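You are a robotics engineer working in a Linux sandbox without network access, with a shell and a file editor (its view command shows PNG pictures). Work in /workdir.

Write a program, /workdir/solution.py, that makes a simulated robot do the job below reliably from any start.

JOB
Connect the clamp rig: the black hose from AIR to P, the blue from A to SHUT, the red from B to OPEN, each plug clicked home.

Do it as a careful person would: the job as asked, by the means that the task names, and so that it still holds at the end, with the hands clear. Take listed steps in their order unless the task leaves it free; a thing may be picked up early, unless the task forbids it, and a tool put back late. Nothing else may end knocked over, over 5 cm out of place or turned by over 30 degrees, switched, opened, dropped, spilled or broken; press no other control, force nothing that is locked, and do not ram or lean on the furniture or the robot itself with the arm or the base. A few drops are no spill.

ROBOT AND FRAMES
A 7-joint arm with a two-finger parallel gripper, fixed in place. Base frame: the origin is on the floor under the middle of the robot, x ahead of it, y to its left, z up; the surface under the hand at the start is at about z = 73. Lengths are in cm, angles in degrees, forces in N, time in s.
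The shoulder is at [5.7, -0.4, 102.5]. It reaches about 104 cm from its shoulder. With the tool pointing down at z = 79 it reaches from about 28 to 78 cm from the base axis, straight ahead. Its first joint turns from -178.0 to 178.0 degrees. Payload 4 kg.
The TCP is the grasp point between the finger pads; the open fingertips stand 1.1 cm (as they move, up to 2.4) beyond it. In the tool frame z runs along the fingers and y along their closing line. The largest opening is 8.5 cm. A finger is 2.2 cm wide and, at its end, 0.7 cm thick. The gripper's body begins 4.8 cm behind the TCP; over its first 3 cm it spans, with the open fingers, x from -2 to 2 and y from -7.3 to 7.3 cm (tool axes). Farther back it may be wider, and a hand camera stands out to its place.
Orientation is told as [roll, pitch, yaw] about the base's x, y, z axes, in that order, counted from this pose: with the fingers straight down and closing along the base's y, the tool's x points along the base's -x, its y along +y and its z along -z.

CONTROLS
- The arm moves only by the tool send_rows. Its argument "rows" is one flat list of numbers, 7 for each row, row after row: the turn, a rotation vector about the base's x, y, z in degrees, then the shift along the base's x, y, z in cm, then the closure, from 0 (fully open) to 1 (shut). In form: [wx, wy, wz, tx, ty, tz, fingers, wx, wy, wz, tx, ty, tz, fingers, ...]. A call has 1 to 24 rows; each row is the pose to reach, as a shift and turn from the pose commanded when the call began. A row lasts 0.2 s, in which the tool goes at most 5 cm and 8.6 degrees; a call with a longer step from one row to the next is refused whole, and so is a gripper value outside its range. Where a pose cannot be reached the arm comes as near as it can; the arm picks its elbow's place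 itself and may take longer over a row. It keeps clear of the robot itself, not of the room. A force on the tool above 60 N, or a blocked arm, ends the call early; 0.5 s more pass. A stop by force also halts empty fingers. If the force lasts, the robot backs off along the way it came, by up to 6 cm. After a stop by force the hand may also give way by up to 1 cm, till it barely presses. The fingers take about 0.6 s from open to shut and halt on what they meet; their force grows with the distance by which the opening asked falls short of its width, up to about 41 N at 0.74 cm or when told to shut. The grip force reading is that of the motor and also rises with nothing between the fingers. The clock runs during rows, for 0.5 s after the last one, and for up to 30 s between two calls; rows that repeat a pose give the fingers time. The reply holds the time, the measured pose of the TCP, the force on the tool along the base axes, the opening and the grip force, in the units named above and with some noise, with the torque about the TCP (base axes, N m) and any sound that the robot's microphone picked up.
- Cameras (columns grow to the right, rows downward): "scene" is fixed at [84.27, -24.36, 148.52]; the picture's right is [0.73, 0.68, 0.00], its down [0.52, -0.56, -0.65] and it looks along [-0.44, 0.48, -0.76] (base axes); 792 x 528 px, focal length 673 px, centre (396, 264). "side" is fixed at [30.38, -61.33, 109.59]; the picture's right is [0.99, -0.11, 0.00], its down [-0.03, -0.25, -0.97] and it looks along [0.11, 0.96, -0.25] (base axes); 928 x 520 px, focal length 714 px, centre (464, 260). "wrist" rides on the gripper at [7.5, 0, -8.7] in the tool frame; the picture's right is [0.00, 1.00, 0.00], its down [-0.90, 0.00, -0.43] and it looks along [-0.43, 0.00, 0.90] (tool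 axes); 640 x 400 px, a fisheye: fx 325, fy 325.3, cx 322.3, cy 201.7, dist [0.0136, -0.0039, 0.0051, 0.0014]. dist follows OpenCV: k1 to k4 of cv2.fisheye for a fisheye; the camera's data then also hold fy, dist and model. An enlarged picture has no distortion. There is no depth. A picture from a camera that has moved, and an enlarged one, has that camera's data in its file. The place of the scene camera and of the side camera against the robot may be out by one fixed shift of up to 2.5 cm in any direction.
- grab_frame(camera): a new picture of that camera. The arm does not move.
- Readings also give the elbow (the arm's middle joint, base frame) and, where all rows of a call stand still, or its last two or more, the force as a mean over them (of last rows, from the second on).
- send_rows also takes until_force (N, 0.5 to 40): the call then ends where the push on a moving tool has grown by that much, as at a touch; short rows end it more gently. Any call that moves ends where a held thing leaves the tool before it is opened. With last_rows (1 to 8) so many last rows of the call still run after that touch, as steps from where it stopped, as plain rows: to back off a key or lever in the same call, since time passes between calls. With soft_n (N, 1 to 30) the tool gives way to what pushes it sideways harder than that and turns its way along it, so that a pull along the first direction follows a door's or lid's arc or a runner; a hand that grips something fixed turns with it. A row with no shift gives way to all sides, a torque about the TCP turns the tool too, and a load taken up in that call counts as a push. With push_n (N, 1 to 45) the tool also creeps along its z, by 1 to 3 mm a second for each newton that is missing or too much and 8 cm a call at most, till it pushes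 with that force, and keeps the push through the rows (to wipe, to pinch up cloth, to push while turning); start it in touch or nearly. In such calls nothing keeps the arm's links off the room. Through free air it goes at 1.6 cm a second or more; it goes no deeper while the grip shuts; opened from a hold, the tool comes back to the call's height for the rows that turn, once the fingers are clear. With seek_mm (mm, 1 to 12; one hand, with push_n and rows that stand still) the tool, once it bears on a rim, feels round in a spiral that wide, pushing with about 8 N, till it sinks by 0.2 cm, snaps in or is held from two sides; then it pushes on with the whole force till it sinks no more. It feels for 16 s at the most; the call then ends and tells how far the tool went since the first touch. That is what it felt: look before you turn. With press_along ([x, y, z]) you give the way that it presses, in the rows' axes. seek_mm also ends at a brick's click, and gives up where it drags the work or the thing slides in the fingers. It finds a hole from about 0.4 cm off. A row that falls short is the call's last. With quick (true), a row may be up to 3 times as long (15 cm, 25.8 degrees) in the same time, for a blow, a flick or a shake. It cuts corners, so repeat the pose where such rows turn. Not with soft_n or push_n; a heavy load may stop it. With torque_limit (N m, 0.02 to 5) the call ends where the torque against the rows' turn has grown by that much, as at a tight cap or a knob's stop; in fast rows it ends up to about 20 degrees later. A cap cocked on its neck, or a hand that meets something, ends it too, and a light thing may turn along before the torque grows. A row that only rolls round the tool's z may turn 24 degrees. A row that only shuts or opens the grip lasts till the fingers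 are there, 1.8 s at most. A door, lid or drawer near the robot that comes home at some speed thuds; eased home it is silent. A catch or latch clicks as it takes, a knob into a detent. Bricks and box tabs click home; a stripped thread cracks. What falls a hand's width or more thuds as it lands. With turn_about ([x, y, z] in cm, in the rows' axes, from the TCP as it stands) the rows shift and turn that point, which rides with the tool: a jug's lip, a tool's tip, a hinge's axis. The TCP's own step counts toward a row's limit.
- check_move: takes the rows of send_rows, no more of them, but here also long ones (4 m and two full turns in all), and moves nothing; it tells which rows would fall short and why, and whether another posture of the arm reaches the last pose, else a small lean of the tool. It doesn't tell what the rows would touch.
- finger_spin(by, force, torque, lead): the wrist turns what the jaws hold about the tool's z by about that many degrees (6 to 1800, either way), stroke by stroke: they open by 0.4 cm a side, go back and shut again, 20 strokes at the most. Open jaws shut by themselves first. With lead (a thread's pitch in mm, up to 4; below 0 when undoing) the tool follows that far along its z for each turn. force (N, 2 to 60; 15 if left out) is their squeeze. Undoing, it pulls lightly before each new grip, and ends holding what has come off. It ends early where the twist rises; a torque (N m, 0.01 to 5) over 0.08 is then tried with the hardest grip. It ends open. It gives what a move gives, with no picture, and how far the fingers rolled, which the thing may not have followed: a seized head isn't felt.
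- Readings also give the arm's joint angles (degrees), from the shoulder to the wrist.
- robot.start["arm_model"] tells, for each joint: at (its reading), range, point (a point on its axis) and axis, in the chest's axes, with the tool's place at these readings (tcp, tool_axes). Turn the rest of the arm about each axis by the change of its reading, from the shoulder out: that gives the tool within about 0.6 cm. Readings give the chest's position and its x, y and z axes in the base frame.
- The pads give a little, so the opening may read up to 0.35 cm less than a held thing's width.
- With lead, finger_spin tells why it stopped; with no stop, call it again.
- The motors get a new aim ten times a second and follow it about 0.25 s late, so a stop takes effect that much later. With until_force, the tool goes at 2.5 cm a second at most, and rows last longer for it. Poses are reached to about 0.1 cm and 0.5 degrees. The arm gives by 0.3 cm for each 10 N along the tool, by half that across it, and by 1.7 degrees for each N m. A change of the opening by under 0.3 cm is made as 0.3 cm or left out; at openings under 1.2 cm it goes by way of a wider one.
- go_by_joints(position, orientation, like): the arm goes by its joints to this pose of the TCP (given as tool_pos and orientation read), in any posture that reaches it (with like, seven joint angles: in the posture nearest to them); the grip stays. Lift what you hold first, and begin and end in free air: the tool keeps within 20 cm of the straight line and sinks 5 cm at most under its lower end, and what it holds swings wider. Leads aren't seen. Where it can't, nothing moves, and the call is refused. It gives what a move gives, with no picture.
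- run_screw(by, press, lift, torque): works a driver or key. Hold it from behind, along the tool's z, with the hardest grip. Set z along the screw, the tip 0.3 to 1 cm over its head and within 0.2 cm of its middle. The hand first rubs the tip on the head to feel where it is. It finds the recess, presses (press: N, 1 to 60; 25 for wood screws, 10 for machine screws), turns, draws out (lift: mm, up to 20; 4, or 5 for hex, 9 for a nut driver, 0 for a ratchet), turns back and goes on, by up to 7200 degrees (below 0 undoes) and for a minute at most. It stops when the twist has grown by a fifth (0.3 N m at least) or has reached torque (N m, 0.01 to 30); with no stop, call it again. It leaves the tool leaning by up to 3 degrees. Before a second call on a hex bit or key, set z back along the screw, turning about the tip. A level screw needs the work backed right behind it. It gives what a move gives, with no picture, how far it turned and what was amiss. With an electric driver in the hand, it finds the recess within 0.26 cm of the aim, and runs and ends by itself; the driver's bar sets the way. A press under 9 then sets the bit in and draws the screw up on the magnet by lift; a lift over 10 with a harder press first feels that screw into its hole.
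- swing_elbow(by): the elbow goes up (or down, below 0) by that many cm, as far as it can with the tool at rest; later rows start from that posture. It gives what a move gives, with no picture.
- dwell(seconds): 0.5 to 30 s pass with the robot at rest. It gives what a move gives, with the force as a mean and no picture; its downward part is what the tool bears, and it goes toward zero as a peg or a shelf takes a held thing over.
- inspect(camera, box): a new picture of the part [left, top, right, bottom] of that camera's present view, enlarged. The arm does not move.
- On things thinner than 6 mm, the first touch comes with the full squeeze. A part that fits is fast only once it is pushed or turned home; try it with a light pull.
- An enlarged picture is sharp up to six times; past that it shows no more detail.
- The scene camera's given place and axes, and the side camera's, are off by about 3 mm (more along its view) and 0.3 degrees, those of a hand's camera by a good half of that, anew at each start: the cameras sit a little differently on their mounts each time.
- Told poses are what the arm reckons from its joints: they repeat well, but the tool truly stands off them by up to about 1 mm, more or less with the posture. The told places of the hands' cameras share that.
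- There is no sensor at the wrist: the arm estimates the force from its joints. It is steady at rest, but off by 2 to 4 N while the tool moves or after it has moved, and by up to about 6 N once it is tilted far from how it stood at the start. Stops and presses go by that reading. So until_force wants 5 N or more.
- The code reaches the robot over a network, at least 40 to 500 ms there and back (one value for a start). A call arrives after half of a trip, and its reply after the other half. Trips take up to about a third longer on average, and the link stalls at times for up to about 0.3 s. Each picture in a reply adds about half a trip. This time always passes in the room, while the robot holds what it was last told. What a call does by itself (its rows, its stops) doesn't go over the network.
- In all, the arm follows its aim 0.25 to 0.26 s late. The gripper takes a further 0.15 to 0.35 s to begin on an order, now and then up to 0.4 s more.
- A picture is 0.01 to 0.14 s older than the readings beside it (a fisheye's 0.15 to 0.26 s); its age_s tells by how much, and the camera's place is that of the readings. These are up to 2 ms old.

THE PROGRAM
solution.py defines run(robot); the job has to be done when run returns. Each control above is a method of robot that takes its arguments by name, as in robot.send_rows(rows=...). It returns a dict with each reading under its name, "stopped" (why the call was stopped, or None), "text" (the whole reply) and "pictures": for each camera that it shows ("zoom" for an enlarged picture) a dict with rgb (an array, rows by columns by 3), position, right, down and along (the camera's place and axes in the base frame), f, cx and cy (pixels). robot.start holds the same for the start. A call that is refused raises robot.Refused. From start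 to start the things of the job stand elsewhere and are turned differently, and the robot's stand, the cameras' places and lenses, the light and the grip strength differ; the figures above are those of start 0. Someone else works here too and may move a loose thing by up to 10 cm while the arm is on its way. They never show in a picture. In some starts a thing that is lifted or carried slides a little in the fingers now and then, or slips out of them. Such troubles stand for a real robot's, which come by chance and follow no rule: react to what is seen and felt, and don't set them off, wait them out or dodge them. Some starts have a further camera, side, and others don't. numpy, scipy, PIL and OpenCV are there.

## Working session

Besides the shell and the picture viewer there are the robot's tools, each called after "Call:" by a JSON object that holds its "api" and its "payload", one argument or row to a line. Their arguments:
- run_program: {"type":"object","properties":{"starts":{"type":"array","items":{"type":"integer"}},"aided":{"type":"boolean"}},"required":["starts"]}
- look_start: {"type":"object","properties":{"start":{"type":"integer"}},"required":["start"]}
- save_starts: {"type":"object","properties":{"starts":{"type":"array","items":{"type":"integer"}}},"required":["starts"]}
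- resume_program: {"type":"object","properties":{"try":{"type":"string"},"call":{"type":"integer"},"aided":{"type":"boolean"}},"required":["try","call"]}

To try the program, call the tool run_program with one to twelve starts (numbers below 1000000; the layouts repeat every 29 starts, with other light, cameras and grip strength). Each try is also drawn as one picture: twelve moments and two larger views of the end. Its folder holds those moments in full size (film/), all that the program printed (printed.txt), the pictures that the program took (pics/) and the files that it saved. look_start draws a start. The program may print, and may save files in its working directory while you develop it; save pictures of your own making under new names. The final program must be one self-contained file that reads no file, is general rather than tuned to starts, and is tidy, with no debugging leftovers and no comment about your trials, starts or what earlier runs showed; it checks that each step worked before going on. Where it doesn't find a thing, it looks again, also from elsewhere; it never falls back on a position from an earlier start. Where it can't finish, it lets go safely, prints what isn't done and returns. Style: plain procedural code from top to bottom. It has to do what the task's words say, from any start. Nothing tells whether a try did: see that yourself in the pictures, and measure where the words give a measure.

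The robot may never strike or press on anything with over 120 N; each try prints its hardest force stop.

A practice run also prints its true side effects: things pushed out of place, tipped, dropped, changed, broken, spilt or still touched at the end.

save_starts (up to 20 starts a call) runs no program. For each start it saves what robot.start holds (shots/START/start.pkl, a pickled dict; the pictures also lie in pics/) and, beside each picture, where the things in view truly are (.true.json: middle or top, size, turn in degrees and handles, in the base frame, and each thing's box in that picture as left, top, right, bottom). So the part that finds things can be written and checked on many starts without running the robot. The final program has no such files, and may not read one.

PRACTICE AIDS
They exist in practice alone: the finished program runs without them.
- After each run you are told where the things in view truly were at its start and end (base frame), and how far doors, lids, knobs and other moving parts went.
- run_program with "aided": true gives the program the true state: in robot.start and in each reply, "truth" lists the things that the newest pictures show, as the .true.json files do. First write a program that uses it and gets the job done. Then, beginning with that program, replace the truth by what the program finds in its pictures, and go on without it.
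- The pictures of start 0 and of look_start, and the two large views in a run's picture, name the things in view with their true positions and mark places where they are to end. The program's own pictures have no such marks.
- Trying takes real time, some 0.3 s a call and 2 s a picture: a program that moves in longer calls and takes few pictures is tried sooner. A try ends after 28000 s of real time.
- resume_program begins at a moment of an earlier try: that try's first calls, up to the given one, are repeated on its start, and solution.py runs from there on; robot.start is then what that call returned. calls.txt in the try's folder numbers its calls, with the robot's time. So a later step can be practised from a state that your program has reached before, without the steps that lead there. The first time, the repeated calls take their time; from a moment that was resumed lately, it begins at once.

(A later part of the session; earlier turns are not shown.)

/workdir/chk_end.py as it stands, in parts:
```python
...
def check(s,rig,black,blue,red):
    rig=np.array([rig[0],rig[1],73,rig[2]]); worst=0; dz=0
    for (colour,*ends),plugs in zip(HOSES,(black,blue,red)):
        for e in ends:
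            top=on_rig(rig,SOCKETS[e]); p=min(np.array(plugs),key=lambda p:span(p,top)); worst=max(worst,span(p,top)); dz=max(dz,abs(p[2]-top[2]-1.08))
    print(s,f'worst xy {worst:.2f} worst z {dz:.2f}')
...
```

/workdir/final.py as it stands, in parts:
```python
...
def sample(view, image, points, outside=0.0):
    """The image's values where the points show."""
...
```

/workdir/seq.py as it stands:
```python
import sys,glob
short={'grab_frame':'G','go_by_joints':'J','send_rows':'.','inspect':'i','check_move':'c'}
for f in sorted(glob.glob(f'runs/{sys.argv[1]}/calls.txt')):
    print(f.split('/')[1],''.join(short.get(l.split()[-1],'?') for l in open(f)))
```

Call:
{"api": "run_program", "payload": {
  "starts": [3012,3013,3014,3015,3016,3017,3018,3019,3020,3021,3022,3023]
}}

```text
start 3012: the program ran to its end; ended at 613 s after 310 calls; force stops 0; side effects: none; picture: runs/058_start3012/film.png
truly, at the start (base frame, cm): black hose middle [43.0, 13.9, 73.5]; black plug middle [51.9, 19.8, 73.9], turned -56.0 degrees; black plug middle [53.5, 15.9, 73.7], turned -67.0 degrees; blue hose middle [55.7, 23.2, 73.5]; blue plug middle [45.3, 20.5, 73.9], turned 105.0 degrees; blue plug middle [45.2, 24.9, 73.7], turned 92.0 degrees; red hose middle [51.0, 29.8, 73.5]; red plug middle [40.4, 27.8, 73.9], turned 102.0 degrees; red plug middle [40.6, 32.1, 73.7], turned 90.0 degrees; clamp rig middle [56.5, -9.6, 76.6], turned -82.0 degrees
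truly, at the end (base frame, cm): black hose middle [51.7, -3.7, 90.3]; black plug middle [51.2, -7.6, 80.1], turned 26.0 degrees; black plug middle [54.3, 0.1, 80.1], turned -37.0 degrees; blue hose middle [56.3, -6.8, 89.3]; blue plug middle [51.9, -12.4, 80.1], turned 134.0 degrees; blue plug middle [61.1, -5.0, 80.7], turned -34.0 degrees; red hose middle [57.3, -15.2, 89.6]; red plug middle [52.6, -17.2, 80.1], turned 128.0 degrees; red plug middle [62.4, -13.9, 80.7], turned -163.0 degrees; clamp rig middle [56.5, -9.6, 76.6], turned -82.0 degrees
All six plugs are clicked home.

start 3013: the program ran to its end; ended at 553 s after 304 calls; force stops 0; side effects: none; picture: runs/058_start3013/film.png
truly, at the start (base frame, cm): black hose middle [32.3, 22.1, 73.6]; black plug middle [42.5, 25.2, 73.9], turned -75.0 degrees; black plug middle [42.8, 21.2, 73.7], turned -83.0 degrees; blue hose middle [45.7, 28.7, 73.6]; blue plug middle [35.3, 25.8, 73.9], turned 105.0 degrees; blue plug middle [35.2, 30.1, 73.7], turned 95.0 degrees; red hose middle [45.8, 35.1, 73.6]; red plug middle [35.1, 33.5, 73.9], turned 98.0 degrees; red plug middle [35.5, 37.7, 73.7], turned 88.0 degrees
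truly, at the end (base frame, cm): black hose middle [42.2, -1.3, 90.2]; black plug middle [40.1, -5.7, 80.1], turned -43.0 degrees; black plug middle [45.5, 0.8, 80.1], turned -60.0 degrees; blue hose middle [45.3, -6.6, 89.5]; blue plug middle [39.3, -10.4, 80.1], turned 130.0 degrees; blue plug middle [50.4, -6.1, 80.7], turned -74.0 degrees; red hose middle [44.7, -14.2, 89.9]; red plug middle [38.5, -15.2, 80.1], turned 127.0 degrees; red plug middle [48.9, -15.0, 80.6], turned -102.0 degrees; clamp rig middle [44.6, -9.2, 76.6], turned -100.0 degrees
All six plugs are clicked home.

start 3014: the program ran to its end; ended at 574 s after 308 calls; force stops 0; side effects: none; picture: runs/058_start3014/film.png
truly, at the start (base frame, cm): black hose middle [46.6, 16.5, 73.6]; black plug middle [57.2, 18.5, 73.9], turned -79.0 degrees; black plug middle [56.8, 14.1, 73.7], turned -91.0 degrees; blue hose middle [55.7, 23.6, 73.6]; blue plug middle [45.3, 20.8, 73.9], turned 104.0 degrees; blue plug middle [45.2, 25.0, 73.7], turned 94.0 degrees; red hose middle [56.6, 30.7, 73.6]; red plug middle [46.1, 28.0, 73.9], turned 105.0 degrees; red plug middle [46.1, 32.3, 73.8], turned 93.0 degrees; clamp rig middle [57.4, -6.8, 76.6], turned -97.0 degrees
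truly, at the end (base frame, cm): black hose middle [55.5, -1.1, 90.2]; black plug middle [57.9, 3.3, 80.1], turned 84.0 degrees; black plug middle [52.8, -3.4, 80.1], turned 160.0 degrees; blue hose middle [57.9, -3.9, 89.4]; blue plug middle [52.2, -8.2, 80.1], turned 134.0 degrees; blue plug middle [63.1, -3.5, 80.7], turned -38.0 degrees; red hose middle [56.9, -13.0, 89.7]; red plug middle [51.6, -12.9, 80.1], turned 123.0 degrees; red plug middle [61.9, -12.4, 80.7], turned 180.0 degrees; clamp rig middle [57.4, -6.8, 76.6], turned -97.0 degrees
All six plugs are clicked home.

start 3015: the program ran to its end; ended at 644 s after 340 calls; force stops 0; side effects: none; picture: runs/058_start3015/film.png
truly, at the start (base frame, cm): black hose middle [19.3, -24.8, 73.5]; black plug middle [23.7, -34.5, 73.9], turned -154.0 degrees; black plug middle [19.4, -35.4, 73.7], turned -167.0 degrees; blue hose middle [33.0, -40.8, 73.5]; blue plug middle [30.6, -30.3, 73.9], turned 14.0 degrees; blue plug middle [34.8, -30.3, 73.7], turned 2.0 degrees; red hose middle [42.9, -40.7, 73.5]; red plug middle [38.6, -30.9, 73.9], turned 25.0 degrees; red plug middle [42.9, -30.0, 73.7], turned 12.0 degrees; clamp rig middle [0.5, -44.0, 76.6], turned -171.0 degrees
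truly, at the end (base frame, cm): black hose middle [5.7, -40.6, 90.1]; black plug middle [10.2, -41.6, 80.1], turned 29.0 degrees; black plug middle [2.4, -38.6, 80.1], turned 29.0 degrees; blue hose middle [3.1, -43.6, 89.3]; blue plug middle [-2.4, -39.4, 80.1], turned 59.0 degrees; blue plug middle [5.2, -48.5, 80.7], turned -139.0 degrees; red hose middle [-3.9, -45.6, 89.7]; red plug middle [-7.1, -40.2, 80.1], turned 49.0 degrees; red plug middle [-3.6, -49.9, 80.7], turned -151.0 degrees; clamp rig middle [0.5, -44.0, 76.6], turned -171.0 degrees
All six plugs are clicked home.

start 3016: the program ran to its end; ended at 751 s after 345 calls; force stops 0; side effects: none; picture: runs/058_start3016/film.png
truly, at the start (base frame, cm): black hose middle [39.2, 22.1, 73.5]; black plug middle [49.9, 23.2, 73.9], turned -83.0 degrees; black plug middle [49.4, 18.9, 73.7], turned -95.0 degrees; blue hose middle [50.7, 28.1, 73.5]; blue plug middle [40.3, 25.8, 73.9], turned 102.0 degrees; blue plug middle [40.2, 29.9, 73.7], turned 92.0 degrees; red hose middle [48.0, 38.9, 73.5]; red plug middle [38.8, 33.4, 73.9], turned 122.0 degrees; red plug middle [37.4, 37.5, 73.7], turned 110.0 degrees; clamp rig middle [51.2, -1.5, 76.6], turned -106.0 degrees
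truly, at the end (base frame, cm): black hose middle [49.5, 6.3, 90.2]; black plug middle [47.2, 2.5, 80.1], turned -44.0 degrees; black plug middle [53.2, 8.3, 80.1], turned -53.0 degrees; blue hose middle [52.1, 1.0, 89.4]; blue plug middle [45.8, -2.1, 80.1], turned 128.0 degrees; blue plug middle [57.3, 0.8, 80.7], turned -74.0 degrees; red hose middle [50.2, -6.5, 89.9]; red plug middle [44.5, -6.7, 80.1], turned 148.0 degrees; red plug middle [54.7, -7.8, 80.7], turned -143.0 degrees; clamp rig middle [51.2, -1.5, 76.6], turned -106.0 degrees
All six plugs are clicked home.

start 3017: the program ran to its end; ended at 532 s after 308 calls; force stops 0; side effects: none; picture: runs/058_start3017/film.png
truly, at the start (base frame, cm): black hose middle [42.2, 30.7, 73.5]; black plug middle [43.8, 41.2, 73.9], turned -8.0 degrees; black plug middle [47.9, 39.6, 73.7], turned -20.0 degrees; blue hose middle [40.8, 45.2, 73.5]; blue plug middle [35.2, 36.0, 73.9], turned 149.0 degrees; blue plug middle [32.1, 39.0, 73.7], turned 137.0 degrees; red hose middle [34.3, 51.3, 73.5]; red plug middle [29.8, 41.6, 73.9], turned 156.0 degrees; red plug middle [26.4, 44.2, 73.7], turned 144.0 degrees
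truly, at the end (base frame, cm): black hose middle [59.4, 20.5, 89.6]; black plug middle [58.8, 26.6, 80.1], turned 128.0 degrees; black plug middle [57.7, 18.3, 80.1], turned 156.0 degrees; blue hose middle [62.5, 20.1, 89.2]; blue plug middle [59.6, 13.9, 80.1], turned 158.0 degrees; blue plug middle [66.6, 23.4, 80.7], turned -138.0 degrees; red hose middle [65.8, 12.7, 89.7]; red plug middle [61.4, 9.5, 80.1], turned 159.0 degrees; red plug middle [70.1, 15.1, 80.7], turned -133.0 degrees; clamp rig middle [63.4, 17.7, 76.6], turned -68.0 degrees
All six plugs are clicked home.

start 3018: the program ran to its end; ended at 739 s after 400 calls; force stops 0; side effects: none; picture: runs/058_start3018/film.png
truly, at the start (base frame, cm): black hose middle [32.8, -22.0, 73.5]; black plug middle [34.4, -32.6, 73.9], turned -172.0 degrees; black plug middle [30.2, -32.3, 73.7], turned 177.0 degrees; blue hose middle [38.2, -40.8, 73.5]; blue plug middle [35.7, -30.3, 73.9], turned 13.0 degrees; blue plug middle [39.8, -30.3, 73.7], turned 3.0 degrees; red hose middle [49.1, -37.4, 73.5]; red plug middle [43.3, -28.3, 73.9], turned 33.0 degrees; red plug middle [47.4, -26.9, 73.7], turned 21.0 degrees; clamp rig middle [4.2, -42.6, 76.6], turned 164.0 degrees
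truly, at the end (base frame, cm): black hose middle [11.3, -41.2, 90.1]; black plug middle [8.1, -38.5, 80.1], turned -132.0 degrees; black plug middle [14.0, -44.5, 80.1], turned 133.0 degrees; blue hose middle [6.7, -43.3, 89.5]; blue plug middle [3.5, -37.3, 80.1], turned 48.0 degrees; blue plug middle [6.6, -48.7, 80.7], turned -177.0 degrees; red hose middle [-1.0, -41.7, 89.8]; red plug middle [-1.1, -36.0, 80.1], turned 46.0 degrees; red plug middle [-2.1, -46.3, 80.7], turned 130.0 degrees; clamp rig middle [4.2, -42.6, 76.6], turned 164.0 degrees
All six plugs are clicked home.

start 3019: the program ran to its end; ended at 586 s after 305 calls; force stops 0; side effects: none; picture: runs/058_start3019/film.png
truly, at the start (base frame, cm): black hose middle [29.6, 21.7, 73.5]; black plug middle [40.1, 23.7, 73.9], turned -78.0 degrees; black plug middle [40.0, 19.4, 73.7], turned -90.0 degrees; blue hose middle [45.7, 28.1, 73.5]; blue plug middle [35.3, 25.6, 73.9], turned 104.0 degrees; blue plug middle [35.2, 29.9, 73.7], turned 92.0 degrees; red hose middle [45.5, 34.5, 73.6]; red plug middle [34.9, 32.9, 73.9], turned 100.0 degrees; red plug middle [35.1, 37.1, 73.7], turned 88.0 degrees; clamp rig middle [45.5, -1.9, 76.6], turned -61.0 degrees
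truly, at the end (base frame, cm): black hose middle [40.8, 1.7, 90.2]; black plug middle [40.0, 6.4, 80.1], turned 151.0 degrees; black plug middle [39.8, -2.0, 80.1], turned -166.0 degrees; blue hose middle [44.2, 0.7, 89.2]; blue plug middle [42.2, -6.2, 80.1], turned 158.0 degrees; blue plug middle [48.1, 4.1, 80.7], turned -16.0 degrees; red hose middle [48.3, -5.4, 89.5]; red plug middle [44.5, -10.4, 80.1], turned 147.0 degrees; red plug middle [52.5, -3.8, 80.6], turned -53.0 degrees; clamp rig middle [45.5, -1.9, 76.6], turned -61.0 degrees
All six plugs are clicked home.

start 3020: the program ran to its end; ended at 546 s after 306 calls; force stops 0; side effects: none; picture: runs/058_start3020/film.png
truly, at the start (base frame, cm): black hose middle [30.9, 33.2, 73.6]; black plug middle [41.6, 34.5, 73.9], turned -83.0 degrees; black plug middle [40.9, 30.1, 73.7], turned -95.0 degrees; blue hose middle [45.7, 38.6, 73.6]; blue plug middle [35.3, 36.0, 73.9], turned 102.0 degrees; blue plug middle [35.2, 40.0, 73.7], turned 94.0 degrees; red hose middle [39.7, 46.1, 73.5]; red plug middle [29.4, 42.9, 73.9], turned 108.0 degrees; red plug middle [29.1, 47.1, 73.7], turned 96.0 degrees
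truly, at the end (base frame, cm): black hose middle [39.9, 8.1, 90.2]; black plug middle [39.2, 3.4, 80.1], turned -23.0 degrees; black plug middle [42.0, 11.3, 80.1], turned -51.0 degrees; blue hose middle [44.4, 4.3, 89.6]; blue plug middle [40.0, -1.3, 80.1], turned 152.0 degrees; blue plug middle [49.0, 6.4, 80.7], turned -36.0 degrees; red hose middle [45.9, -2.9, 89.8]; red plug middle [40.8, -6.0, 80.1], turned 156.0 degrees; red plug middle [50.5, -2.4, 80.7], turned -92.0 degrees; clamp rig middle [44.5, 1.6, 76.6], turned -80.0 degrees
All six plugs are clicked home.

start 3021: the program ran to its end; ended at 578 s after 309 calls; force stops 0; side effects: none; picture: runs/058_start3021/film.png
truly, at the start (base frame, cm): black hose middle [36.6, 26.4, 73.5]; black plug middle [41.9, 35.7, 73.9], turned -28.0 degrees; black plug middle [45.1, 32.8, 73.7], turned -41.0 degrees; blue hose middle [40.8, 45.1, 73.5]; blue plug middle [35.2, 36.0, 73.9], turned 149.0 degrees; blue plug middle [32.1, 38.9, 73.7], turned 137.0 degrees; red hose middle [32.7, 50.1, 73.5]; red plug middle [28.5, 40.2, 73.9], turned 158.0 degrees; red plug middle [25.0, 42.7, 73.7], turned 146.0 degrees
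truly, at the end (base frame, cm): black hose middle [58.7, 22.1, 90.1]; black plug middle [58.3, 26.7, 80.1], turned 129.0 degrees; black plug middle [57.5, 18.3, 80.1], turned 150.0 degrees; blue hose middle [62.3, 20.5, 89.4]; blue plug middle [59.6, 14.0, 80.1], turned 148.0 degrees; blue plug middle [66.3, 23.7, 80.7], turned 23.0 degrees; red hose middle [65.7, 12.8, 89.7]; red plug middle [61.5, 9.6, 80.1], turned 158.0 degrees; red plug middle [70.0, 15.5, 80.7], turned -137.0 degrees; clamp rig middle [63.2, 17.9, 76.6], turned -65.0 degrees
All six plugs are clicked home.

start 3022: the program ran to its end; ended at 575 s after 307 calls; force stops 0; side effects: none; picture: runs/058_start3022/film.png
truly, at the start (base frame, cm): black hose middle [37.1, 29.4, 73.5]; black plug middle [41.1, 39.4, 73.9], turned -21.0 degrees; black plug middle [44.7, 36.8, 73.7], turned -35.0 degrees; blue hose middle [40.3, 45.5, 73.9]; blue plug middle [35.1, 36.1, 73.9], turned 152.0 degrees; blue plug middle [31.9, 39.1, 73.8], turned 140.0 degrees; red hose middle [38.2, 49.2, 73.8]; red plug middle [29.6, 43.0, 73.8], turned 125.0 degrees; red plug middle [27.8, 46.7, 73.7], turned 115.0 degrees
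truly, at the end (base frame, cm): black hose middle [56.5, 26.7, 89.5]; black plug middle [55.4, 33.0, 80.1], turned 126.0 degrees; black plug middle [55.2, 24.6, 80.1], turned 150.0 degrees; blue hose middle [60.0, 26.5, 89.3]; blue plug middle [57.5, 20.4, 80.1], turned 158.0 degrees; blue plug middle [63.5, 30.6, 80.7], turned -132.0 degrees; red hose middle [63.7, 19.8, 89.7]; red plug middle [59.9, 16.2, 80.1], turned 153.0 degrees; red plug middle [67.9, 22.7, 80.7], turned -144.0 degrees; clamp rig middle [60.9, 24.6, 76.6], turned -61.0 degrees
All six plugs are clicked home.

start 3023: the program ran to its end; ended at 551 s after 304 calls; force stops 0; side effects: none; picture: runs/058_start3023/film.png
truly, at the start (base frame, cm): black hose middle [35.7, 21.6, 73.5]; black plug middle [46.5, 21.9, 73.9], turned -88.0 degrees; black plug middle [45.5, 17.5, 73.7], turned -100.0 degrees; blue hose middle [45.7, 28.0, 73.5]; blue plug middle [35.3, 26.0, 73.9], turned 100.0 degrees; blue plug middle [35.2, 30.0, 73.7], turned 91.0 degrees; red hose middle [46.8, 34.9, 73.5]; red plug middle [36.2, 33.9, 73.9], turned 96.0 degrees; red plug middle [36.7, 38.2, 73.7], turned 84.0 degrees
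truly, at the end (base frame, cm): black hose middle [44.8, -1.4, 89.7]; black plug middle [47.6, 2.6, 80.1], turned -3.0 degrees; black plug middle [41.4, -3.0, 80.1], turned 88.0 degrees; blue hose middle [46.0, -5.1, 89.7]; blue plug middle [40.0, -7.6, 80.1], turned 129.0 degrees; blue plug middle [51.4, -5.0, 80.7], turned -85.0 degrees; red hose middle [44.4, -11.8, 89.7]; red plug middle [38.5, -12.2, 80.1], turned 128.0 degrees; red plug middle [48.7, -13.5, 80.7], turned -120.0 degrees; clamp rig middle [45.3, -7.2, 76.6], turned -108.0 degrees
All six plugs are clicked home.
```

```bash
cd /workdir && cat > c58.py <<'P'
from chk_end import check
check(3012,(56.5,-9.6,-82),[(51.2,-7.6,80.1),(54.3,.1,80.1)],[(51.9,-12.4,80.1),(61.1,-5,80.7)],[(52.6,-17.2,80.1),(62.4,-13.9,80.7)])
check(3013,(44.6,-9.2,-100),[(40.1,-5.7,80.1),(45.5,.8,80.1)],[(39.3,-10.4,80.1),(50.4,-6.1,80.7)],[(38.5,-15.2,80.1),(48.9,-15,80.6)])
check(3014,(57.4,-6.8,-97),[(57.9,3.3,80.1),(52.8,-3.4,80.1)],[(52.2,-8.2,80.1),(63.1,-3.5,80.7)],[(51.6,-12.9,80.1),(61.9,-12.4,80.7)])
check(3015,(.5,-44,-171),[(10.2,-41.6,80.1),(2.4,-38.6,80.1)],[(-2.4,-39.4,80.1),(5.2,-48.5,80.7)],[(-7.1,-40.2,80.1),(-3.6,-49.9,80.7)])
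check(3016,(51.2,-1.5,-106),[(47.2,2.5,80.1),(53.2,8.3,80.1)],[(45.8,-2.1,80.1),(57.3,.8,80.7)],[(44.5,-6.7,80.1),(54.7,-7.8,80.7)])
check(3017,(63.4,17.7,-68),[(58.8,26.6,80.1),(57.7,18.3,80.1)],[(59.6,13.9,80.1),(66.6,23.4,80.7)],[(61.4,9.5,80.1),(70.1,15.1,80.7)])
check(3018,(4.2,-42.6,164),[(8.1,-38.5,80.1),(14,-44.5,80.1)],[(3.5,-37.3,80.1),(6.6,-48.7,80.7)],[(-1.1,-36,80.1),(-2.1,-46.3,80.7)])
check(3019,(45.5,-1.9,-61),[(40,6.4,80.1),(39.8,-2,80.1)],[(42.2,-6.2,80.1),(48.1,4.1,80.7)],[(44.5,-10.4,80.1),(52.5,-3.8,80.6)])
check(3020,(44.5,1.6,-80),[(39.2,3.4,80.1),(42,11.3,80.1)],[(40,-1.3,80.1),(49,6.4,80.7)],[(40.8,-6,80.1),(50.5,-2.4,80.7)])
check(3021,(63.2,17.9,-65),[(58.3,26.7,80.1),(57.5,18.3,80.1)],[(59.6,14,80.1),(66.3,23.7,80.7)],[(61.5,9.6,80.1),(70,15.5,80.7)])
check(3022,(60.9,24.6,-61),[(55.4,33,80.1),(55.2,24.6,80.1)],[(57.5,20.4,80.1),(63.5,30.6,80.7)],[(59.9,16.2,80.1),(67.9,22.7,80.7)])
check(3023,(45.3,-7.2,-108),[(47.6,2.6,80.1),(41.4,-3,80.1)],[(40,-7.6,80.1),(51.4,-5,80.7)],[(38.5,-12.2,80.1),(48.7,-13.5,80.7)])
P
python3 c58.py; python3 seq.py "058_*" | awk 'length($2)>312'; python3 -c "
print([(s,s%29) for s in (3024,3025,3026,3027,3028)])
import random; random.seed(5); print([(s,s%29) for s in random.sample(range(4000,999999),7)])"
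```

```text
3012 worst xy 0.18 worst z 0.02
3013 worst xy 0.23 worst z 0.08
3014 worst xy 0.21 worst z 0.02
3015 worst xy 0.20 worst z 0.02
3016 worst xy 0.18 worst z 0.02
3017 worst xy 0.27 worst z 0.02
3018 worst xy 0.22 worst z 0.02
3019 worst xy 0.14 worst z 0.08
3020 worst xy 0.20 worst z 0.02
3021 worst xy 0.23 worst z 0.02
3022 worst xy 0.18 worst z 0.02
3023 worst xy 0.23 worst z 0.02
058_start3015 G.J.i.i.i.i.i.iJ.G.G.GJ.i.i.iJ..i..........J.i.i.iJ.G.G.GJ.i.i.iJcJc..i.....J..i.i.ii...........J.i.i.iJ.i.i.iJc..i......i.i.ii...........J.i.i.iJ.G.G.GJ.i.i.iJcJc..i.....J..i.i.ii...........J.i.i.iJ.i.i.iJc..i.......i.i.ii............J.i.i.iJ.G.G.GJ.i.i.iJcJc..i.....J..i.i.ii...........J.i.i.iJ.i.i.iJc..i.......i.i.ii............J.i.i.i.
058_start3016 G.J.i.i.i.i.i.iJ.G.G.GJ.i.i.iJcJc..i.....J..i.i.ii.ii............J.i.i.iJ.i.i.iJc..i......i.i.ii...........J.i.i.iJ.G.G.GJ.i.i.iJcJc..i.....J..i.i.ii............J.i.i.iJ.i.i.iJc..i.......i.i.ii............J.i.i.iJ.G.G.GJ.i.i.iJcJc..i.......J.i.i.iJ.G.G.GJ.i.i.iJcJc..i.....J..i.i.ii............J.i.i.iJ.i.i.iJc..i......i.i.ii............J.i.i.i.
058_start3018 G.J.i.i.i.i.i.iJ.G.G.GJ.i.i.iJcJc..i.....J..i.i.ii...........J.i.i.iJ.i.i.iJc..i......i.i.ii...........J.i.i.iJ.G.G.GJ.i.i.iJcJc..i.....J..i.i.ii............J.i.i.iJ.i.i.iJc..i.......i.i.ii............J.i.i.iJ.G.G.GJ.i.i.iJcJc..i.......J.i.i.iJ.G.G.GJ.i.i.iJcJc..i.......J.i.i.iJ.G.G.GJ.i.i.iJcJc..i.....J..i.i.ii...........J.i.i.iJ.i.i.iJc..i.......J.i.i.iJ.i.i.iJc..i......i.i.ii...........J.i.i.i.
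[(3024, 8), (3025, 9), (3026, 10), (3027, 11), (3028, 12)]
[(657159, 19), (271853, 7), (781820, 9), (379951, 22), (837820, 10), (727985, 27), (992230, 24)]
```

Call:
{"api": "run_program", "payload": {
  "starts": [3024,3025,3026,3027,3028,657159,271853,781820,379951,837820,727985,992230]
}}

```text
start 3024: the program ran to its end; ended at 949 s after 489 calls; force stops 0; side effects: none; picture: runs/059_start3024/film.png
truly, at the start (base frame, cm): black hose middle [31.0, 18.5, 73.5]; black plug middle [41.4, 20.9, 73.9], turned -76.0 degrees; black plug middle [41.4, 16.5, 73.7], turned -89.0 degrees; blue hose middle [45.7, 28.1, 73.5]; blue plug middle [35.3, 25.6, 73.9], turned 104.0 degrees; blue plug middle [35.2, 29.9, 73.7], turned 92.0 degrees; red hose middle [43.4, 34.3, 73.7]; red plug middle [32.7, 34.1, 73.9], turned 92.0 degrees; red plug middle [33.5, 38.3, 73.7], turned 80.0 degrees
truly, at the end (base frame, cm): black hose middle [40.6, -3.9, 90.3]; black plug middle [42.0, 0.5, 80.1], turned 127.0 degrees; black plug middle [38.1, -6.9, 80.1], turned 173.0 degrees; blue hose middle [43.2, -6.7, 89.4]; blue plug middle [38.3, -11.7, 80.1], turned 150.0 degrees; blue plug middle [48.2, -5.2, 80.7], turned -61.0 degrees; red hose middle [43.8, -12.9, 89.0]; red plug middle [38.6, -16.5, 80.1], turned 129.0 degrees; red plug middle [48.6, -14.2, 80.7], turned -109.0 degrees; clamp rig middle [43.2, -9.4, 76.6], turned -88.0 degrees
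All six plugs are clicked home.

start 3025: the program ran to its end; ended at 577 s after 304 calls; force stops 0; side effects: none; picture: runs/059_start3025/film.png
truly, at the start (base frame, cm): black hose middle [34.9, 17.1, 73.5]; black plug middle [45.6, 18.2, 73.9], turned -83.0 degrees; black plug middle [45.1, 13.9, 73.7], turned -96.0 degrees; blue hose middle [50.7, 23.1, 73.5]; blue plug middle [40.3, 20.6, 73.9], turned 104.0 degrees; blue plug middle [40.2, 24.9, 73.7], turned 93.0 degrees; red hose middle [45.7, 28.7, 73.7]; red plug middle [35.0, 28.4, 73.9], turned 94.0 degrees; red plug middle [35.7, 32.6, 73.7], turned 81.0 degrees
truly, at the end (base frame, cm): black hose middle [42.9, 0.8, 90.2]; black plug middle [42.4, -3.3, 80.1], turned 1.0 degrees; black plug middle [45.5, 4.5, 80.1], turned -56.0 degrees; blue hose middle [47.5, -2.4, 89.4]; blue plug middle [43.1, -8.0, 80.1], turned 152.0 degrees; blue plug middle [52.3, -0.6, 80.7], turned -28.0 degrees; red hose middle [49.1, -9.5, 89.7]; red plug middle [43.7, -12.8, 80.1], turned 149.0 degrees; red plug middle [53.5, -9.5, 80.7], turned -60.0 degrees; clamp rig middle [47.7, -5.3, 76.6], turned -82.0 degrees
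All six plugs are clicked home.

start 3026: the program ran to its end; ended at 846 s after 411 calls; force stops 0; side effects: none; picture: runs/059_start3026/film.png
truly, at the start (base frame, cm): black hose middle [40.6, 13.3, 73.6]; black plug middle [51.3, 14.7, 73.9], turned -82.0 degrees; black plug middle [50.7, 10.4, 73.7], turned -94.0 degrees; blue hose middle [55.7, 18.6, 73.6]; blue plug middle [45.3, 16.0, 73.9], turned 102.0 degrees; blue plug middle [45.2, 20.1, 73.7], turned 94.0 degrees; red hose middle [54.8, 26.2, 73.5]; red plug middle [44.5, 22.8, 73.9], turned 109.0 degrees; red plug middle [44.2, 27.1, 73.7], turned 96.0 degrees; clamp rig middle [58.7, -12.1, 76.6], turned -117.0 degrees
truly, at the end (base frame, cm): black hose middle [58.8, -7.0, 90.0]; black plug middle [62.5, -2.8, 80.1], turned 54.0 degrees; black plug middle [55.5, -7.4, 80.1], turned 138.0 degrees; blue hose middle [59.1, -10.5, 89.3]; blue plug middle [53.3, -11.7, 80.1], turned 99.0 degrees; blue plug middle [65.1, -10.9, 80.7], turned 131.0 degrees; red hose middle [56.3, -17.2, 89.8]; red plug middle [51.1, -15.9, 80.1], turned 126.0 degrees; red plug middle [61.0, -18.9, 80.7], turned 170.0 degrees; clamp rig middle [58.7, -12.1, 76.6], turned -117.0 degrees
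All six plugs are clicked home.

start 3027: the program ran to its end; ended at 630 s after 340 calls; force stops 0; side effects: none; picture: runs/059_start3027/film.png
truly, at the start (base frame, cm): black hose middle [32.4, 28.0, 73.9]; black plug middle [43.0, 26.4, 73.9], turned -94.0 degrees; black plug middle [41.4, 22.5, 73.7], turned -109.0 degrees; blue hose middle [45.7, 32.9, 73.5]; blue plug middle [35.3, 31.0, 73.9], turned 98.0 degrees; blue plug middle [35.2, 35.0, 73.7], turned 91.0 degrees; red hose middle [40.4, 42.0, 73.5]; red plug middle [30.3, 38.5, 73.9], turned 110.0 degrees; red plug middle [29.8, 42.7, 73.7], turned 98.0 degrees; clamp rig middle [47.3, 3.9, 76.6], turned -100.0 degrees
truly, at the end (base frame, cm): black hose middle [44.6, 11.2, 90.2]; black plug middle [42.8, 7.5, 80.1], turned -26.0 degrees; black plug middle [48.3, 13.9, 80.1], turned -78.0 degrees; blue hose middle [47.6, 6.1, 89.4]; blue plug middle [42.0, 2.8, 80.1], turned 139.0 degrees; blue plug middle [53.0, 6.9, 80.7], turned -107.0 degrees; red hose middle [46.7, -0.9, 89.7]; red plug middle [41.1, -2.0, 80.1], turned 139.0 degrees; red plug middle [51.4, -2.0, 80.7], turned -128.0 degrees; clamp rig middle [47.3, 3.9, 76.6], turned -100.0 degrees
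All six plugs are clicked home.

start 3028: the program ran to its end; ended at 571 s after 306 calls; force stops 0; side effects: none; picture: runs/059_start3028/film.png
truly, at the start (base frame, cm): black hose middle [39.9, 17.6, 73.5]; black plug middle [50.1, 20.6, 73.9], turned -73.0 degrees; black plug middle [50.4, 16.3, 73.7], turned -85.0 degrees; blue hose middle [50.7, 28.1, 73.5]; blue plug middle [40.3, 25.6, 73.9], turned 104.0 degrees; blue plug middle [40.2, 29.9, 73.7], turned 92.0 degrees; red hose middle [49.1, 34.4, 73.7]; red plug middle [38.4, 33.8, 73.9], turned 94.0 degrees; red plug middle [39.0, 37.9, 73.7], turned 83.0 degrees
truly, at the end (base frame, cm): black hose middle [46.0, 2.6, 90.2]; black plug middle [44.4, -1.5, 80.1], turned -29.0 degrees; black plug middle [49.3, 5.3, 80.1], turned -45.0 degrees; blue hose middle [49.6, -1.9, 89.5]; blue plug middle [44.0, -6.3, 80.1], turned 148.0 degrees; blue plug middle [54.7, -1.2, 80.7], turned -52.0 degrees; red hose middle [49.0, -9.8, 89.8]; red plug middle [43.6, -11.1, 80.1], turned 148.0 degrees; red plug middle [53.9, -10.2, 80.7], turned -145.0 degrees; clamp rig middle [49.2, -4.7, 76.6], turned -95.0 degrees
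All six plugs are clicked home.

start 657159: the program ran to its end; ended at 810 s after 387 calls; force stops 0; side effects: none; picture: runs/059_start657159/film.png
truly, at the start (base frame, cm): black hose middle [27.1, 26.9, 73.5]; black plug middle [32.5, 36.1, 73.9], turned -29.0 degrees; black plug middle [35.7, 33.2, 73.7], turned -42.0 degrees; blue hose middle [33.9, 44.9, 73.6]; blue plug middle [28.0, 36.0, 73.9], turned 147.0 degrees; blue plug middle [24.9, 39.0, 73.7], turned 135.0 degrees; red hose middle [30.4, 49.2, 73.6]; red plug middle [21.7, 42.9, 73.7], turned 111.0 degrees; red plug middle [20.2, 46.6, 73.7], turned 114.0 degrees
truly, at the end (base frame, cm): black hose middle [49.1, 22.6, 90.4]; black plug middle [50.4, 19.1, 80.1], turned 64.0 degrees; black plug middle [49.1, 27.3, 80.1], turned -3.0 degrees; blue hose middle [53.3, 22.5, 88.6]; blue plug middle [53.4, 15.3, 80.1], turned 167.0 degrees; blue plug middle [57.5, 26.5, 80.7], turned -22.0 degrees; red hose middle [59.1, 16.0, 89.6]; red plug middle [56.5, 11.6, 80.1], turned 119.0 degrees; red plug middle [63.2, 19.5, 80.7], turned 171.0 degrees; clamp rig middle [56.0, 20.1, 76.6], turned -51.0 degrees
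All six plugs are clicked home.

start 271853: the program ran to its end; ended at 619 s after 305 calls; force stops 0; side effects: none; picture: runs/059_start271853/film.png
truly, at the start (base frame, cm): black hose middle [35.7, 21.6, 73.5]; black plug middle [46.5, 21.9, 73.9], turned -88.0 degrees; black plug middle [45.5, 17.5, 73.7], turned -100.0 degrees; blue hose middle [45.7, 28.0, 73.5]; blue plug middle [35.3, 26.0, 73.9], turned 100.0 degrees; blue plug middle [35.2, 30.0, 73.7], turned 91.0 degrees; red hose middle [46.8, 34.9, 73.5]; red plug middle [36.2, 33.9, 73.9], turned 96.0 degrees; red plug middle [36.7, 38.2, 73.7], turned 84.0 degrees
truly, at the end (base frame, cm): black hose middle [44.8, -0.9, 90.2]; black plug middle [47.6, 2.6, 80.1], turned 108.0 degrees; black plug middle [41.4, -3.0, 80.1], turned 116.0 degrees; blue hose middle [46.0, -4.9, 89.4]; blue plug middle [39.9, -7.6, 80.1], turned 129.0 degrees; blue plug middle [51.5, -5.0, 80.7], turned -117.0 degrees; red hose middle [44.3, -11.8, 89.7]; red plug middle [38.5, -12.2, 80.1], turned 129.0 degrees; red plug middle [48.7, -13.5, 80.7], turned -136.0 degrees; clamp rig middle [45.3, -7.2, 76.6], turned -108.0 degrees
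All six plugs are clicked home.

start 781820: the program ran to its end; ended at 604 s after 341 calls; force stops 0; side effects: none; picture: runs/059_start781820/film.png
truly, at the start (base frame, cm): black hose middle [34.9, 17.1, 73.5]; black plug middle [45.6, 18.3, 73.9], turned -83.0 degrees; black plug middle [45.1, 13.9, 73.7], turned -96.0 degrees; blue hose middle [50.7, 23.1, 73.5]; blue plug middle [40.3, 20.6, 73.9], turned 104.0 degrees; blue plug middle [40.2, 24.9, 73.7], turned 93.0 degrees; red hose middle [45.7, 28.7, 73.7]; red plug middle [35.0, 28.4, 73.9], turned 94.0 degrees; red plug middle [35.7, 32.6, 73.7], turned 81.0 degrees; clamp rig middle [47.7, -5.3, 76.6], turned -82.0 degrees
truly, at the end (base frame, cm): black hose middle [44.6, -0.2, 90.0]; black plug middle [45.6, 4.5, 80.1], turned 99.0 degrees; black plug middle [42.4, -3.3, 80.1], turned 126.0 degrees; blue hose middle [47.4, -2.6, 89.4]; blue plug middle [43.1, -8.0, 80.1], turned 148.0 degrees; blue plug middle [52.3, -0.6, 80.7], turned -28.0 degrees; red hose middle [49.0, -9.5, 89.7]; red plug middle [43.7, -12.8, 80.1], turned 150.0 degrees; red plug middle [53.5, -9.5, 80.6], turned -61.0 degrees; clamp rig middle [47.7, -5.3, 76.6], turned -82.0 degrees
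All six plugs are clicked home.

start 379951: the program ran to its end; ended at 547 s after 305 calls; force stops 0; side effects: none; picture: runs/059_start379951/film.png
truly, at the start (base frame, cm): black hose middle [40.4, 29.8, 73.5]; black plug middle [51.0, 28.7, 73.7], turned -116.0 degrees; black plug middle [49.8, 24.9, 73.8], turned -90.0 degrees; blue hose middle [51.0, 31.7, 74.0]; blue plug middle [41.5, 25.3, 74.2], turned 120.0 degrees; blue plug middle [40.1, 34.7, 73.7], turned 90.0 degrees; red hose middle [52.5, 39.0, 73.5]; red plug middle [42.0, 37.7, 73.9], turned 97.0 degrees; red plug middle [42.2, 41.9, 73.7], turned 87.0 degrees; clamp rig middle [47.4, 5.2, 76.6], turned -101.0 degrees
truly, at the end (base frame, cm): black hose middle [46.1, 11.5, 90.4]; black plug middle [43.0, 8.9, 80.1], turned -61.0 degrees; black plug middle [48.5, 15.2, 80.1], turned -99.0 degrees; blue hose middle [47.8, 7.7, 89.3]; blue plug middle [42.1, 4.2, 80.1], turned 132.0 degrees; blue plug middle [53.3, 8.2, 80.7], turned -88.0 degrees; red hose middle [46.9, 0.5, 89.8]; red plug middle [41.2, -0.6, 80.1], turned 142.0 degrees; red plug middle [51.6, -0.7, 80.7], turned -118.0 degrees; clamp rig middle [47.4, 5.2, 76.6], turned -101.0 degrees
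All six plugs are clicked home.

start 837820: the program ran to its end; ended at 710 s after 378 calls; force stops 0; side effects: none; picture: runs/059_start837820/film.png
truly, at the start (base frame, cm): black hose middle [40.6, 13.3, 73.6]; black plug middle [51.3, 14.7, 73.9], turned -82.0 degrees; black plug middle [50.7, 10.4, 73.7], turned -94.0 degrees; blue hose middle [55.7, 18.6, 73.6]; blue plug middle [45.3, 16.1, 73.9], turned 102.0 degrees; blue plug middle [45.2, 20.1, 73.7], turned 94.0 degrees; red hose middle [54.7, 26.2, 73.5]; red plug middle [44.5, 22.9, 73.9], turned 109.0 degrees; red plug middle [44.2, 27.2, 73.7], turned 96.0 degrees; clamp rig middle [58.7, -12.0, 76.6], turned -117.0 degrees
truly, at the end (base frame, cm): black hose middle [58.4, -6.4, 90.1]; black plug middle [62.5, -2.8, 80.1], turned 58.0 degrees; black plug middle [55.5, -7.4, 80.1], turned 142.0 degrees; blue hose middle [59.2, -11.3, 89.4]; blue plug middle [53.3, -11.6, 80.1], turned 113.0 degrees; blue plug middle [65.1, -10.8, 80.7], turned 164.0 degrees; red hose middle [56.1, -17.3, 89.6]; red plug middle [51.1, -15.9, 80.1], turned 106.0 degrees; red plug middle [61.1, -18.9, 80.6], turned 151.0 degrees; clamp rig middle [58.7, -12.0, 76.6], turned -117.0 degrees
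All six plugs are clicked home.

start 727985: the program ran to its end; ended at 614 s after 309 calls; force stops 0; side effects: none; picture: runs/059_start727985/film.png
truly, at the start (base frame, cm): black hose middle [46.6, 16.5, 73.6]; black plug middle [57.2, 18.5, 73.9], turned -79.0 degrees; black plug middle [56.8, 14.1, 73.7], turned -91.0 degrees; blue hose middle [55.7, 23.6, 73.6]; blue plug middle [45.3, 20.8, 73.9], turned 104.0 degrees; blue plug middle [45.2, 25.0, 73.7], turned 94.0 degrees; red hose middle [56.6, 30.7, 73.6]; red plug middle [46.1, 28.0, 73.9], turned 105.0 degrees; red plug middle [46.1, 32.3, 73.8], turned 93.0 degrees
truly, at the end (base frame, cm): black hose middle [55.6, -1.5, 90.2]; black plug middle [57.9, 3.2, 80.1], turned 89.0 degrees; black plug middle [52.8, -3.4, 80.1], turned 161.0 degrees; blue hose middle [58.0, -4.1, 89.4]; blue plug middle [52.2, -8.2, 80.1], turned 121.0 degrees; blue plug middle [63.1, -3.5, 80.7], turned -51.0 degrees; red hose middle [56.8, -12.9, 89.7]; red plug middle [51.6, -12.9, 80.1], turned 128.0 degrees; red plug middle [61.9, -12.4, 80.7], turned 175.0 degrees; clamp rig middle [57.4, -6.8, 76.6], turned -97.0 degrees
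All six plugs are clicked home.

start 992230: the program ran to its end; ended at 717 s after 333 calls; force stops 0; side effects: none; picture: runs/059_start992230/film.png
truly, at the start (base frame, cm): black hose middle [45.6, 32.7, 73.9]; black plug middle [56.1, 34.1, 73.9], turned -82.0 degrees; black plug middle [55.9, 30.1, 73.7], turned -93.0 degrees; blue hose middle [55.7, 37.8, 73.9]; blue plug middle [45.2, 36.2, 73.8], turned 99.0 degrees; blue plug middle [45.2, 40.2, 73.7], turned 90.0 degrees; red hose middle [56.5, 42.8, 73.6]; red plug middle [45.9, 44.4, 73.7], turned 68.0 degrees; red plug middle [47.3, 48.2, 73.7], turned 69.0 degrees
truly, at the end (base frame, cm): black hose middle [49.5, 5.7, 90.2]; black plug middle [50.0, 10.5, 80.1], turned 117.0 degrees; black plug middle [47.3, 2.6, 80.1], turned -178.0 degrees; blue hose middle [50.9, 3.9, 89.8]; blue plug middle [48.3, -2.1, 80.1], turned -103.0 degrees; blue plug middle [57.0, 5.9, 80.7], turned 103.0 degrees; red hose middle [53.7, -4.2, 89.6]; red plug middle [49.3, -6.8, 80.1], turned 101.0 degrees; red plug middle [58.9, -2.9, 80.7], turned 147.0 degrees; clamp rig middle [52.8, 0.9, 76.6], turned -78.0 degrees
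All six plugs are clicked home.
```

```bash
cd /workdir && cat > c59.py <<'P'
from chk_end import check
check(3024,(43.2,-9.4,-88),[(42,.5,80.1),(38.1,-6.9,80.1)],[(38.3,-11.7,80.1),(48.2,-5.2,80.7)],[(38.6,-16.5,80.1),(48.6,-14.2,80.7)])
check(3025,(47.7,-5.3,-82),[(42.4,-3.3,80.1),(45.5,4.5,80.1)],[(43.1,-8,80.1),(52.3,-.6,80.7)],[(43.7,-12.8,80.1),(53.5,-9.5,80.7)])
check(3026,(58.7,-12.1,-117),[(62.5,-2.8,80.1),(55.5,-7.4,80.1)],[(53.3,-11.7,80.1),(65.1,-10.9,80.7)],[(51.1,-15.9,80.1),(61,-18.9,80.7)])
check(3027,(47.3,3.9,-100),[(42.8,7.5,80.1),(48.3,13.9,80.1)],[(42,2.8,80.1),(53,6.9,80.7)],[(41.1,-2,80.1),(51.4,-2,80.7)])
check(3028,(49.2,-4.7,-95),[(44.4,-1.5,80.1),(49.3,5.3,80.1)],[(44,-6.3,80.1),(54.7,-1.2,80.7)],[(43.6,-11.1,80.1),(53.9,-10.2,80.7)])
check(657159,(56,20.1,-51),[(50.4,19.1,80.1),(49.1,27.3,80.1)],[(53.4,15.3,80.1),(57.5,26.5,80.7)],[(56.5,11.6,80.1),(63.2,19.5,80.7)])
check(271853,(45.3,-7.2,-108),[(47.6,2.6,80.1),(41.4,-3,80.1)],[(39.9,-7.6,80.1),(51.5,-5,80.7)],[(38.5,-12.2,80.1),(48.7,-13.5,80.7)])
check(781820,(47.7,-5.3,-82),[(45.6,4.5,80.1),(42.4,-3.3,80.1)],[(43.1,-8,80.1),(52.3,-.6,80.7)],[(43.7,-12.8,80.1),(53.5,-9.5,80.6)])
check(379951,(47.4,5.2,-101),[(43,8.9,80.1),(48.5,15.2,80.1)],[(42.1,4.2,80.1),(53.3,8.2,80.7)],[(41.2,-.6,80.1),(51.6,-.7,80.7)])
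check(837820,(58.7,-12,-117),[(62.5,-2.8,80.1),(55.5,-7.4,80.1)],[(53.3,-11.6,80.1),(65.1,-10.8,80.7)],[(51.1,-15.9,80.1),(61.1,-18.9,80.6)])
check(727985,(57.4,-6.8,-97),[(57.9,3.2,80.1),(52.8,-3.4,80.1)],[(52.2,-8.2,80.1),(63.1,-3.5,80.7)],[(51.6,-12.9,80.1),(61.9,-12.4,80.7)])
check(992230,(52.8,.9,-78),[(50,10.5,80.1),(47.3,2.6,80.1)],[(48.3,-2.1,80.1),(57,5.9,80.7)],[(49.3,-6.8,80.1),(58.9,-2.9,80.7)])
P
python3 c59.py; python3 seq.py "059_*" | awk 'length($2)>312'
cat > ev.py <<'P'
import sys,glob,re
short={'grab_frame':'G','go_by_joints':'J','send_rows':'.','inspect':'i','check_move':'c'}
for pat in sys.argv[1:]:
  for f in sorted(glob.glob(f'runs/{pat}/calls.txt')):
    s=''.join(short.get(l.split()[-1],'?') for l in open(f))
    for m in re.finditer(r'(c?)\.\.i(\.[^G]*?)(?=J\.i\.i\.i)',s):
        body=m.group(2); at=m.start(2)
        ok=re.fullmatch(r'\.{5}J\.\.i\.i\.ii\.{11,13}|\.{6,7}i\.i\.ii\.{11,13}',body)
        if not ok: print(f.split('/')[1],'planned' if m.group(1) else 'relocate','first call after the close look',at+1,body)
P
python3 ev.py "057_*" "058_*" "059_*"; cat runs/05[789]*/printed.txt | sort | uniq -c
```

```text
3024 worst xy 0.26 worst z 0.02
3025 worst xy 0.21 worst z 0.02
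3026 worst xy 0.14 worst z 0.02
3027 worst xy 0.16 worst z 0.02
3028 worst xy 0.13 worst z 0.02
657159 worst xy 0.19 worst z 0.02
271853 worst xy 0.22 worst z 0.02
781820 worst xy 0.21 worst z 0.08
379951 worst xy 0.23 worst z 0.02
837820 worst xy 0.19 worst z 0.08
727985 worst xy 0.21 worst z 0.02
992230 worst xy 0.18 worst z 0.02
059_start3024 G.J.i.i.i.i.i.iJ.G.G.GJ.i.i.iJcJc..i.......J.i.i.iJ.G.G.GJ.i.i.iJ..i..........J.i.i.iJ.G.G.GJ.i.i.iJcJc..i.....J..i.i.ii...........J.i.i.iJ.i.i.iJc..i......i.i.ii...........J.i.i.iJ.G.G.GJ.i.i.iJcJc..i.....J..i.i.ii...........J.i.i.iJ.i.i.iJc..i.......i.i.ii...........J.i.i.iJ.G.G.GJ.i.i.iJcJc..i.......J.i.i.iJ.G.G.GJ.i.i.iJcJc..i.....J..i.......J.i.i.iJ.G.G.GJ.i.i.iJ..i..........J.i.i.iJ.G.G.GJ.i.i.iJcJc..i.....J..i.i.ii...........J.i.i.iJ.i.i.iJc..i.......i.i.ii...........J.i.i.i.
059_start3026 G.J.i.i.i.i.i.iJ.G.G.GJ.i.i.iJ..i..........J.i.i.iJ.G.G.GJ.i.i.iJ..i..........J.i.i.iJ.G.G.GJ.i.i.iJcJc..i.....J..i.i.ii.............J.i.i.iJ.i.i.iJc..i......i.i.ii...........J.i.i.iJ.G.G.GJ.i.i.iJcJc..i.......J.i.i.iJ.G.G.GJ.i.i.iJcJc..i.....J..i.i.ii............J.i.i.iJ.i.i.iJc..i......i.i.ii............J.i.i.iJ.G.G.GJ.i.i.iJcJc..i.....J..i.i.ii...........J.i.i.iJ.i.i.iJc..i......i.i.ii............J.i.i.i.
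059_start3027 G.J.i.i.i.i.i.iJ.G.G.GJ.i.i.iJcJc..i.......J.i.i.iJ.G.G.GJ.i.i.iJcJc..i.....J..i.i.ii...........J.i.i.iJ.i.i.iJc..i......i.i.ii...........J.i.i.iJ.G.G.GJ.i.i.iJcJc..i.....J..i.i.ii...........J.i.i.iJ.i.i.iJc..i.......i.i.ii............J.i.i.iJ.G.G.GJ.i.i.iJcJc..i.....J..i.i.ii............J.i.i.iJ.i.i.iJc..i.......i.i.ii...........J.i.i.i.
059_start657159 G.J.i.i.i.i.i.iJ.G.G.GJ.i.i.iJ.i.i.iJcJc..i.....J..i.i.ii............J.i.i.iJ.i.i.iJc..i......i.i.ii............J.i.i.iJ.G.G.GJ.i.i.iJcJc..i.....J..i.i.ii............J.i.i.iJ.i.i.iJc..i.......i.i.ii............J.i.i.iJ.G.G.GJ.i.i.iJ..i......J.....J.i.i.iJ.G.G.GJ.i.i.iJ..i..........J.i.i.iJ.G.G.GJ.i.i.iJcJc..i.....J..i.i.ii............J.i.i.iJ.i.i.iJc..i......i.i.ii............J.i.i.i.
059_start781820 G.J.i.i.i.i.i.iJ.G.G.GJ.i.i.iJ..i..........J.i.i.iJ.G.G.GJ.i.i.iJcJc..i......J..i.i.ii...........J.i.i.iJ.i.i.iJc..i......i.i.ii...........J.i.i.iJ.G.G.GJ.i.i.iJcJc..i.....J..i.i.ii...........J.i.i.iJ.i.i.iJc..i.......i.i.ii............J.i.i.iJ.G.G.GJ.i.i.iJcJc..i.....J..i.i.ii...........J.i.i.iJ.i.i.iJc..i.......i.i.ii............J.i.i.i.
059_start837820 G.J.i.i.i.i.i.iJ.G.G.GJ.i.i.iJ..i..........J.i.i.iJ.G.G.GJ.i.i.iJcJc..i.....J..i.i.ii............J.i.i.iJ.i.i.iJc..i......i.i.ii............J.i.i.iJ.G.G.GJ.i.i.iJcJc..i.....J..i.i.ii............J.i.i.iJ.i.i.iJc..i......i.i.ii............J.i.i.iJ.G.G.GJ.i.i.iJcJc..i.......J.i.i.iJ.G.G.GJ.i.i.iJcJc..i.....J..i.i.ii............J.i.i.iJ.i.i.iJc..i......i.i.ii.............J.i.i.i.
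059_start992230 G.J.i.i.i.i.i.iJ.G.G.GJ.i.i.iJcJc..i.....J..i.i.ii...........J.i.i.iJ.i.i.iJc..i......i.i.ii...........J.i.i.iJ.G.G.GJ.i.i.iJcJc..i.....J..i.i.ii...........J.i.i.iJ.i.i.iJ..i..........J.i.i.iJ.i.i.iJc..i.......i.i.ii............J.i.i.iJ.G.G.GJ.i.i.iJcJc..i.....J..i.i.ii............J.i.i.iJ.i.i.iJc..i......i.i.ii............J.i.i.i.
057_start3000 relocate first call after the close look 230 ..........
057_start3000 planned first call after the close look 268 .....J..i..J.....
057_start3002 relocate first call after the close look 34 ..........
057_start3003 planned first call after the close look 230 ........
057_start3004 relocate first call after the close look 130 ..........
057_start3004 relocate first call after the close look 261 ..........
057_start3004 relocate first call after the close look 296 ..........
057_start3004 planned first call after the close look 334 .......
057_start3006 relocate first call after the close look 236 ..........
057_start3011 relocate first call after the close look 228 ..........
057_start3011 relocate first call after the close look 263 ..........
058_start3012 planned first call after the close look 133 .....J..i.i.ii.ii............
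058_start3013 planned first call after the close look 81 ......i.i.ii..........
058_start3015 relocate first call after the close look 34 ..........
058_start3016 planned first call after the close look 37 .....J..i.i.ii.ii............
058_start3016 planned first call after the close look 234 .......
058_start3018 planned first call after the close look 230 .......
058_start3018 planned first call after the close look 265 .......
058_start3018 planned first call after the close look 344 .......
059_start3024 planned first call after the close look 37 .......
059_start3024 relocate first call after the close look 69 ..........
059_start3024 planned first call after the close look 298 .......
059_start3024 planned first call after the close look 333 .....J..i.......
059_start3024 relocate first call after the close look 374 ..........
059_start3026 relocate first call after the close look 34 ..........
059_start3026 relocate first call after the close look 69 ..........
059_start3026 planned first call after the close look 204 .......
059_start3027 planned first call after the close look 37 .......
059_start3028 planned first call after the close look 229 .....J..i.i.ii..............
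059_start657159 relocate first call after the close look 236 ......J.....
059_start657159 relocate first call after the close look 273 ..........
059_start781820 relocate first call after the close look 34 ..........
059_start781820 planned first call after the close look 72 ......J..i.i.ii...........
059_start837820 relocate first call after the close look 34 ..........
059_start837820 planned first call after the close look 266 .......
059_start992230 relocate first call after the close look 175 ..........
     36 All six plugs are clicked home.
```

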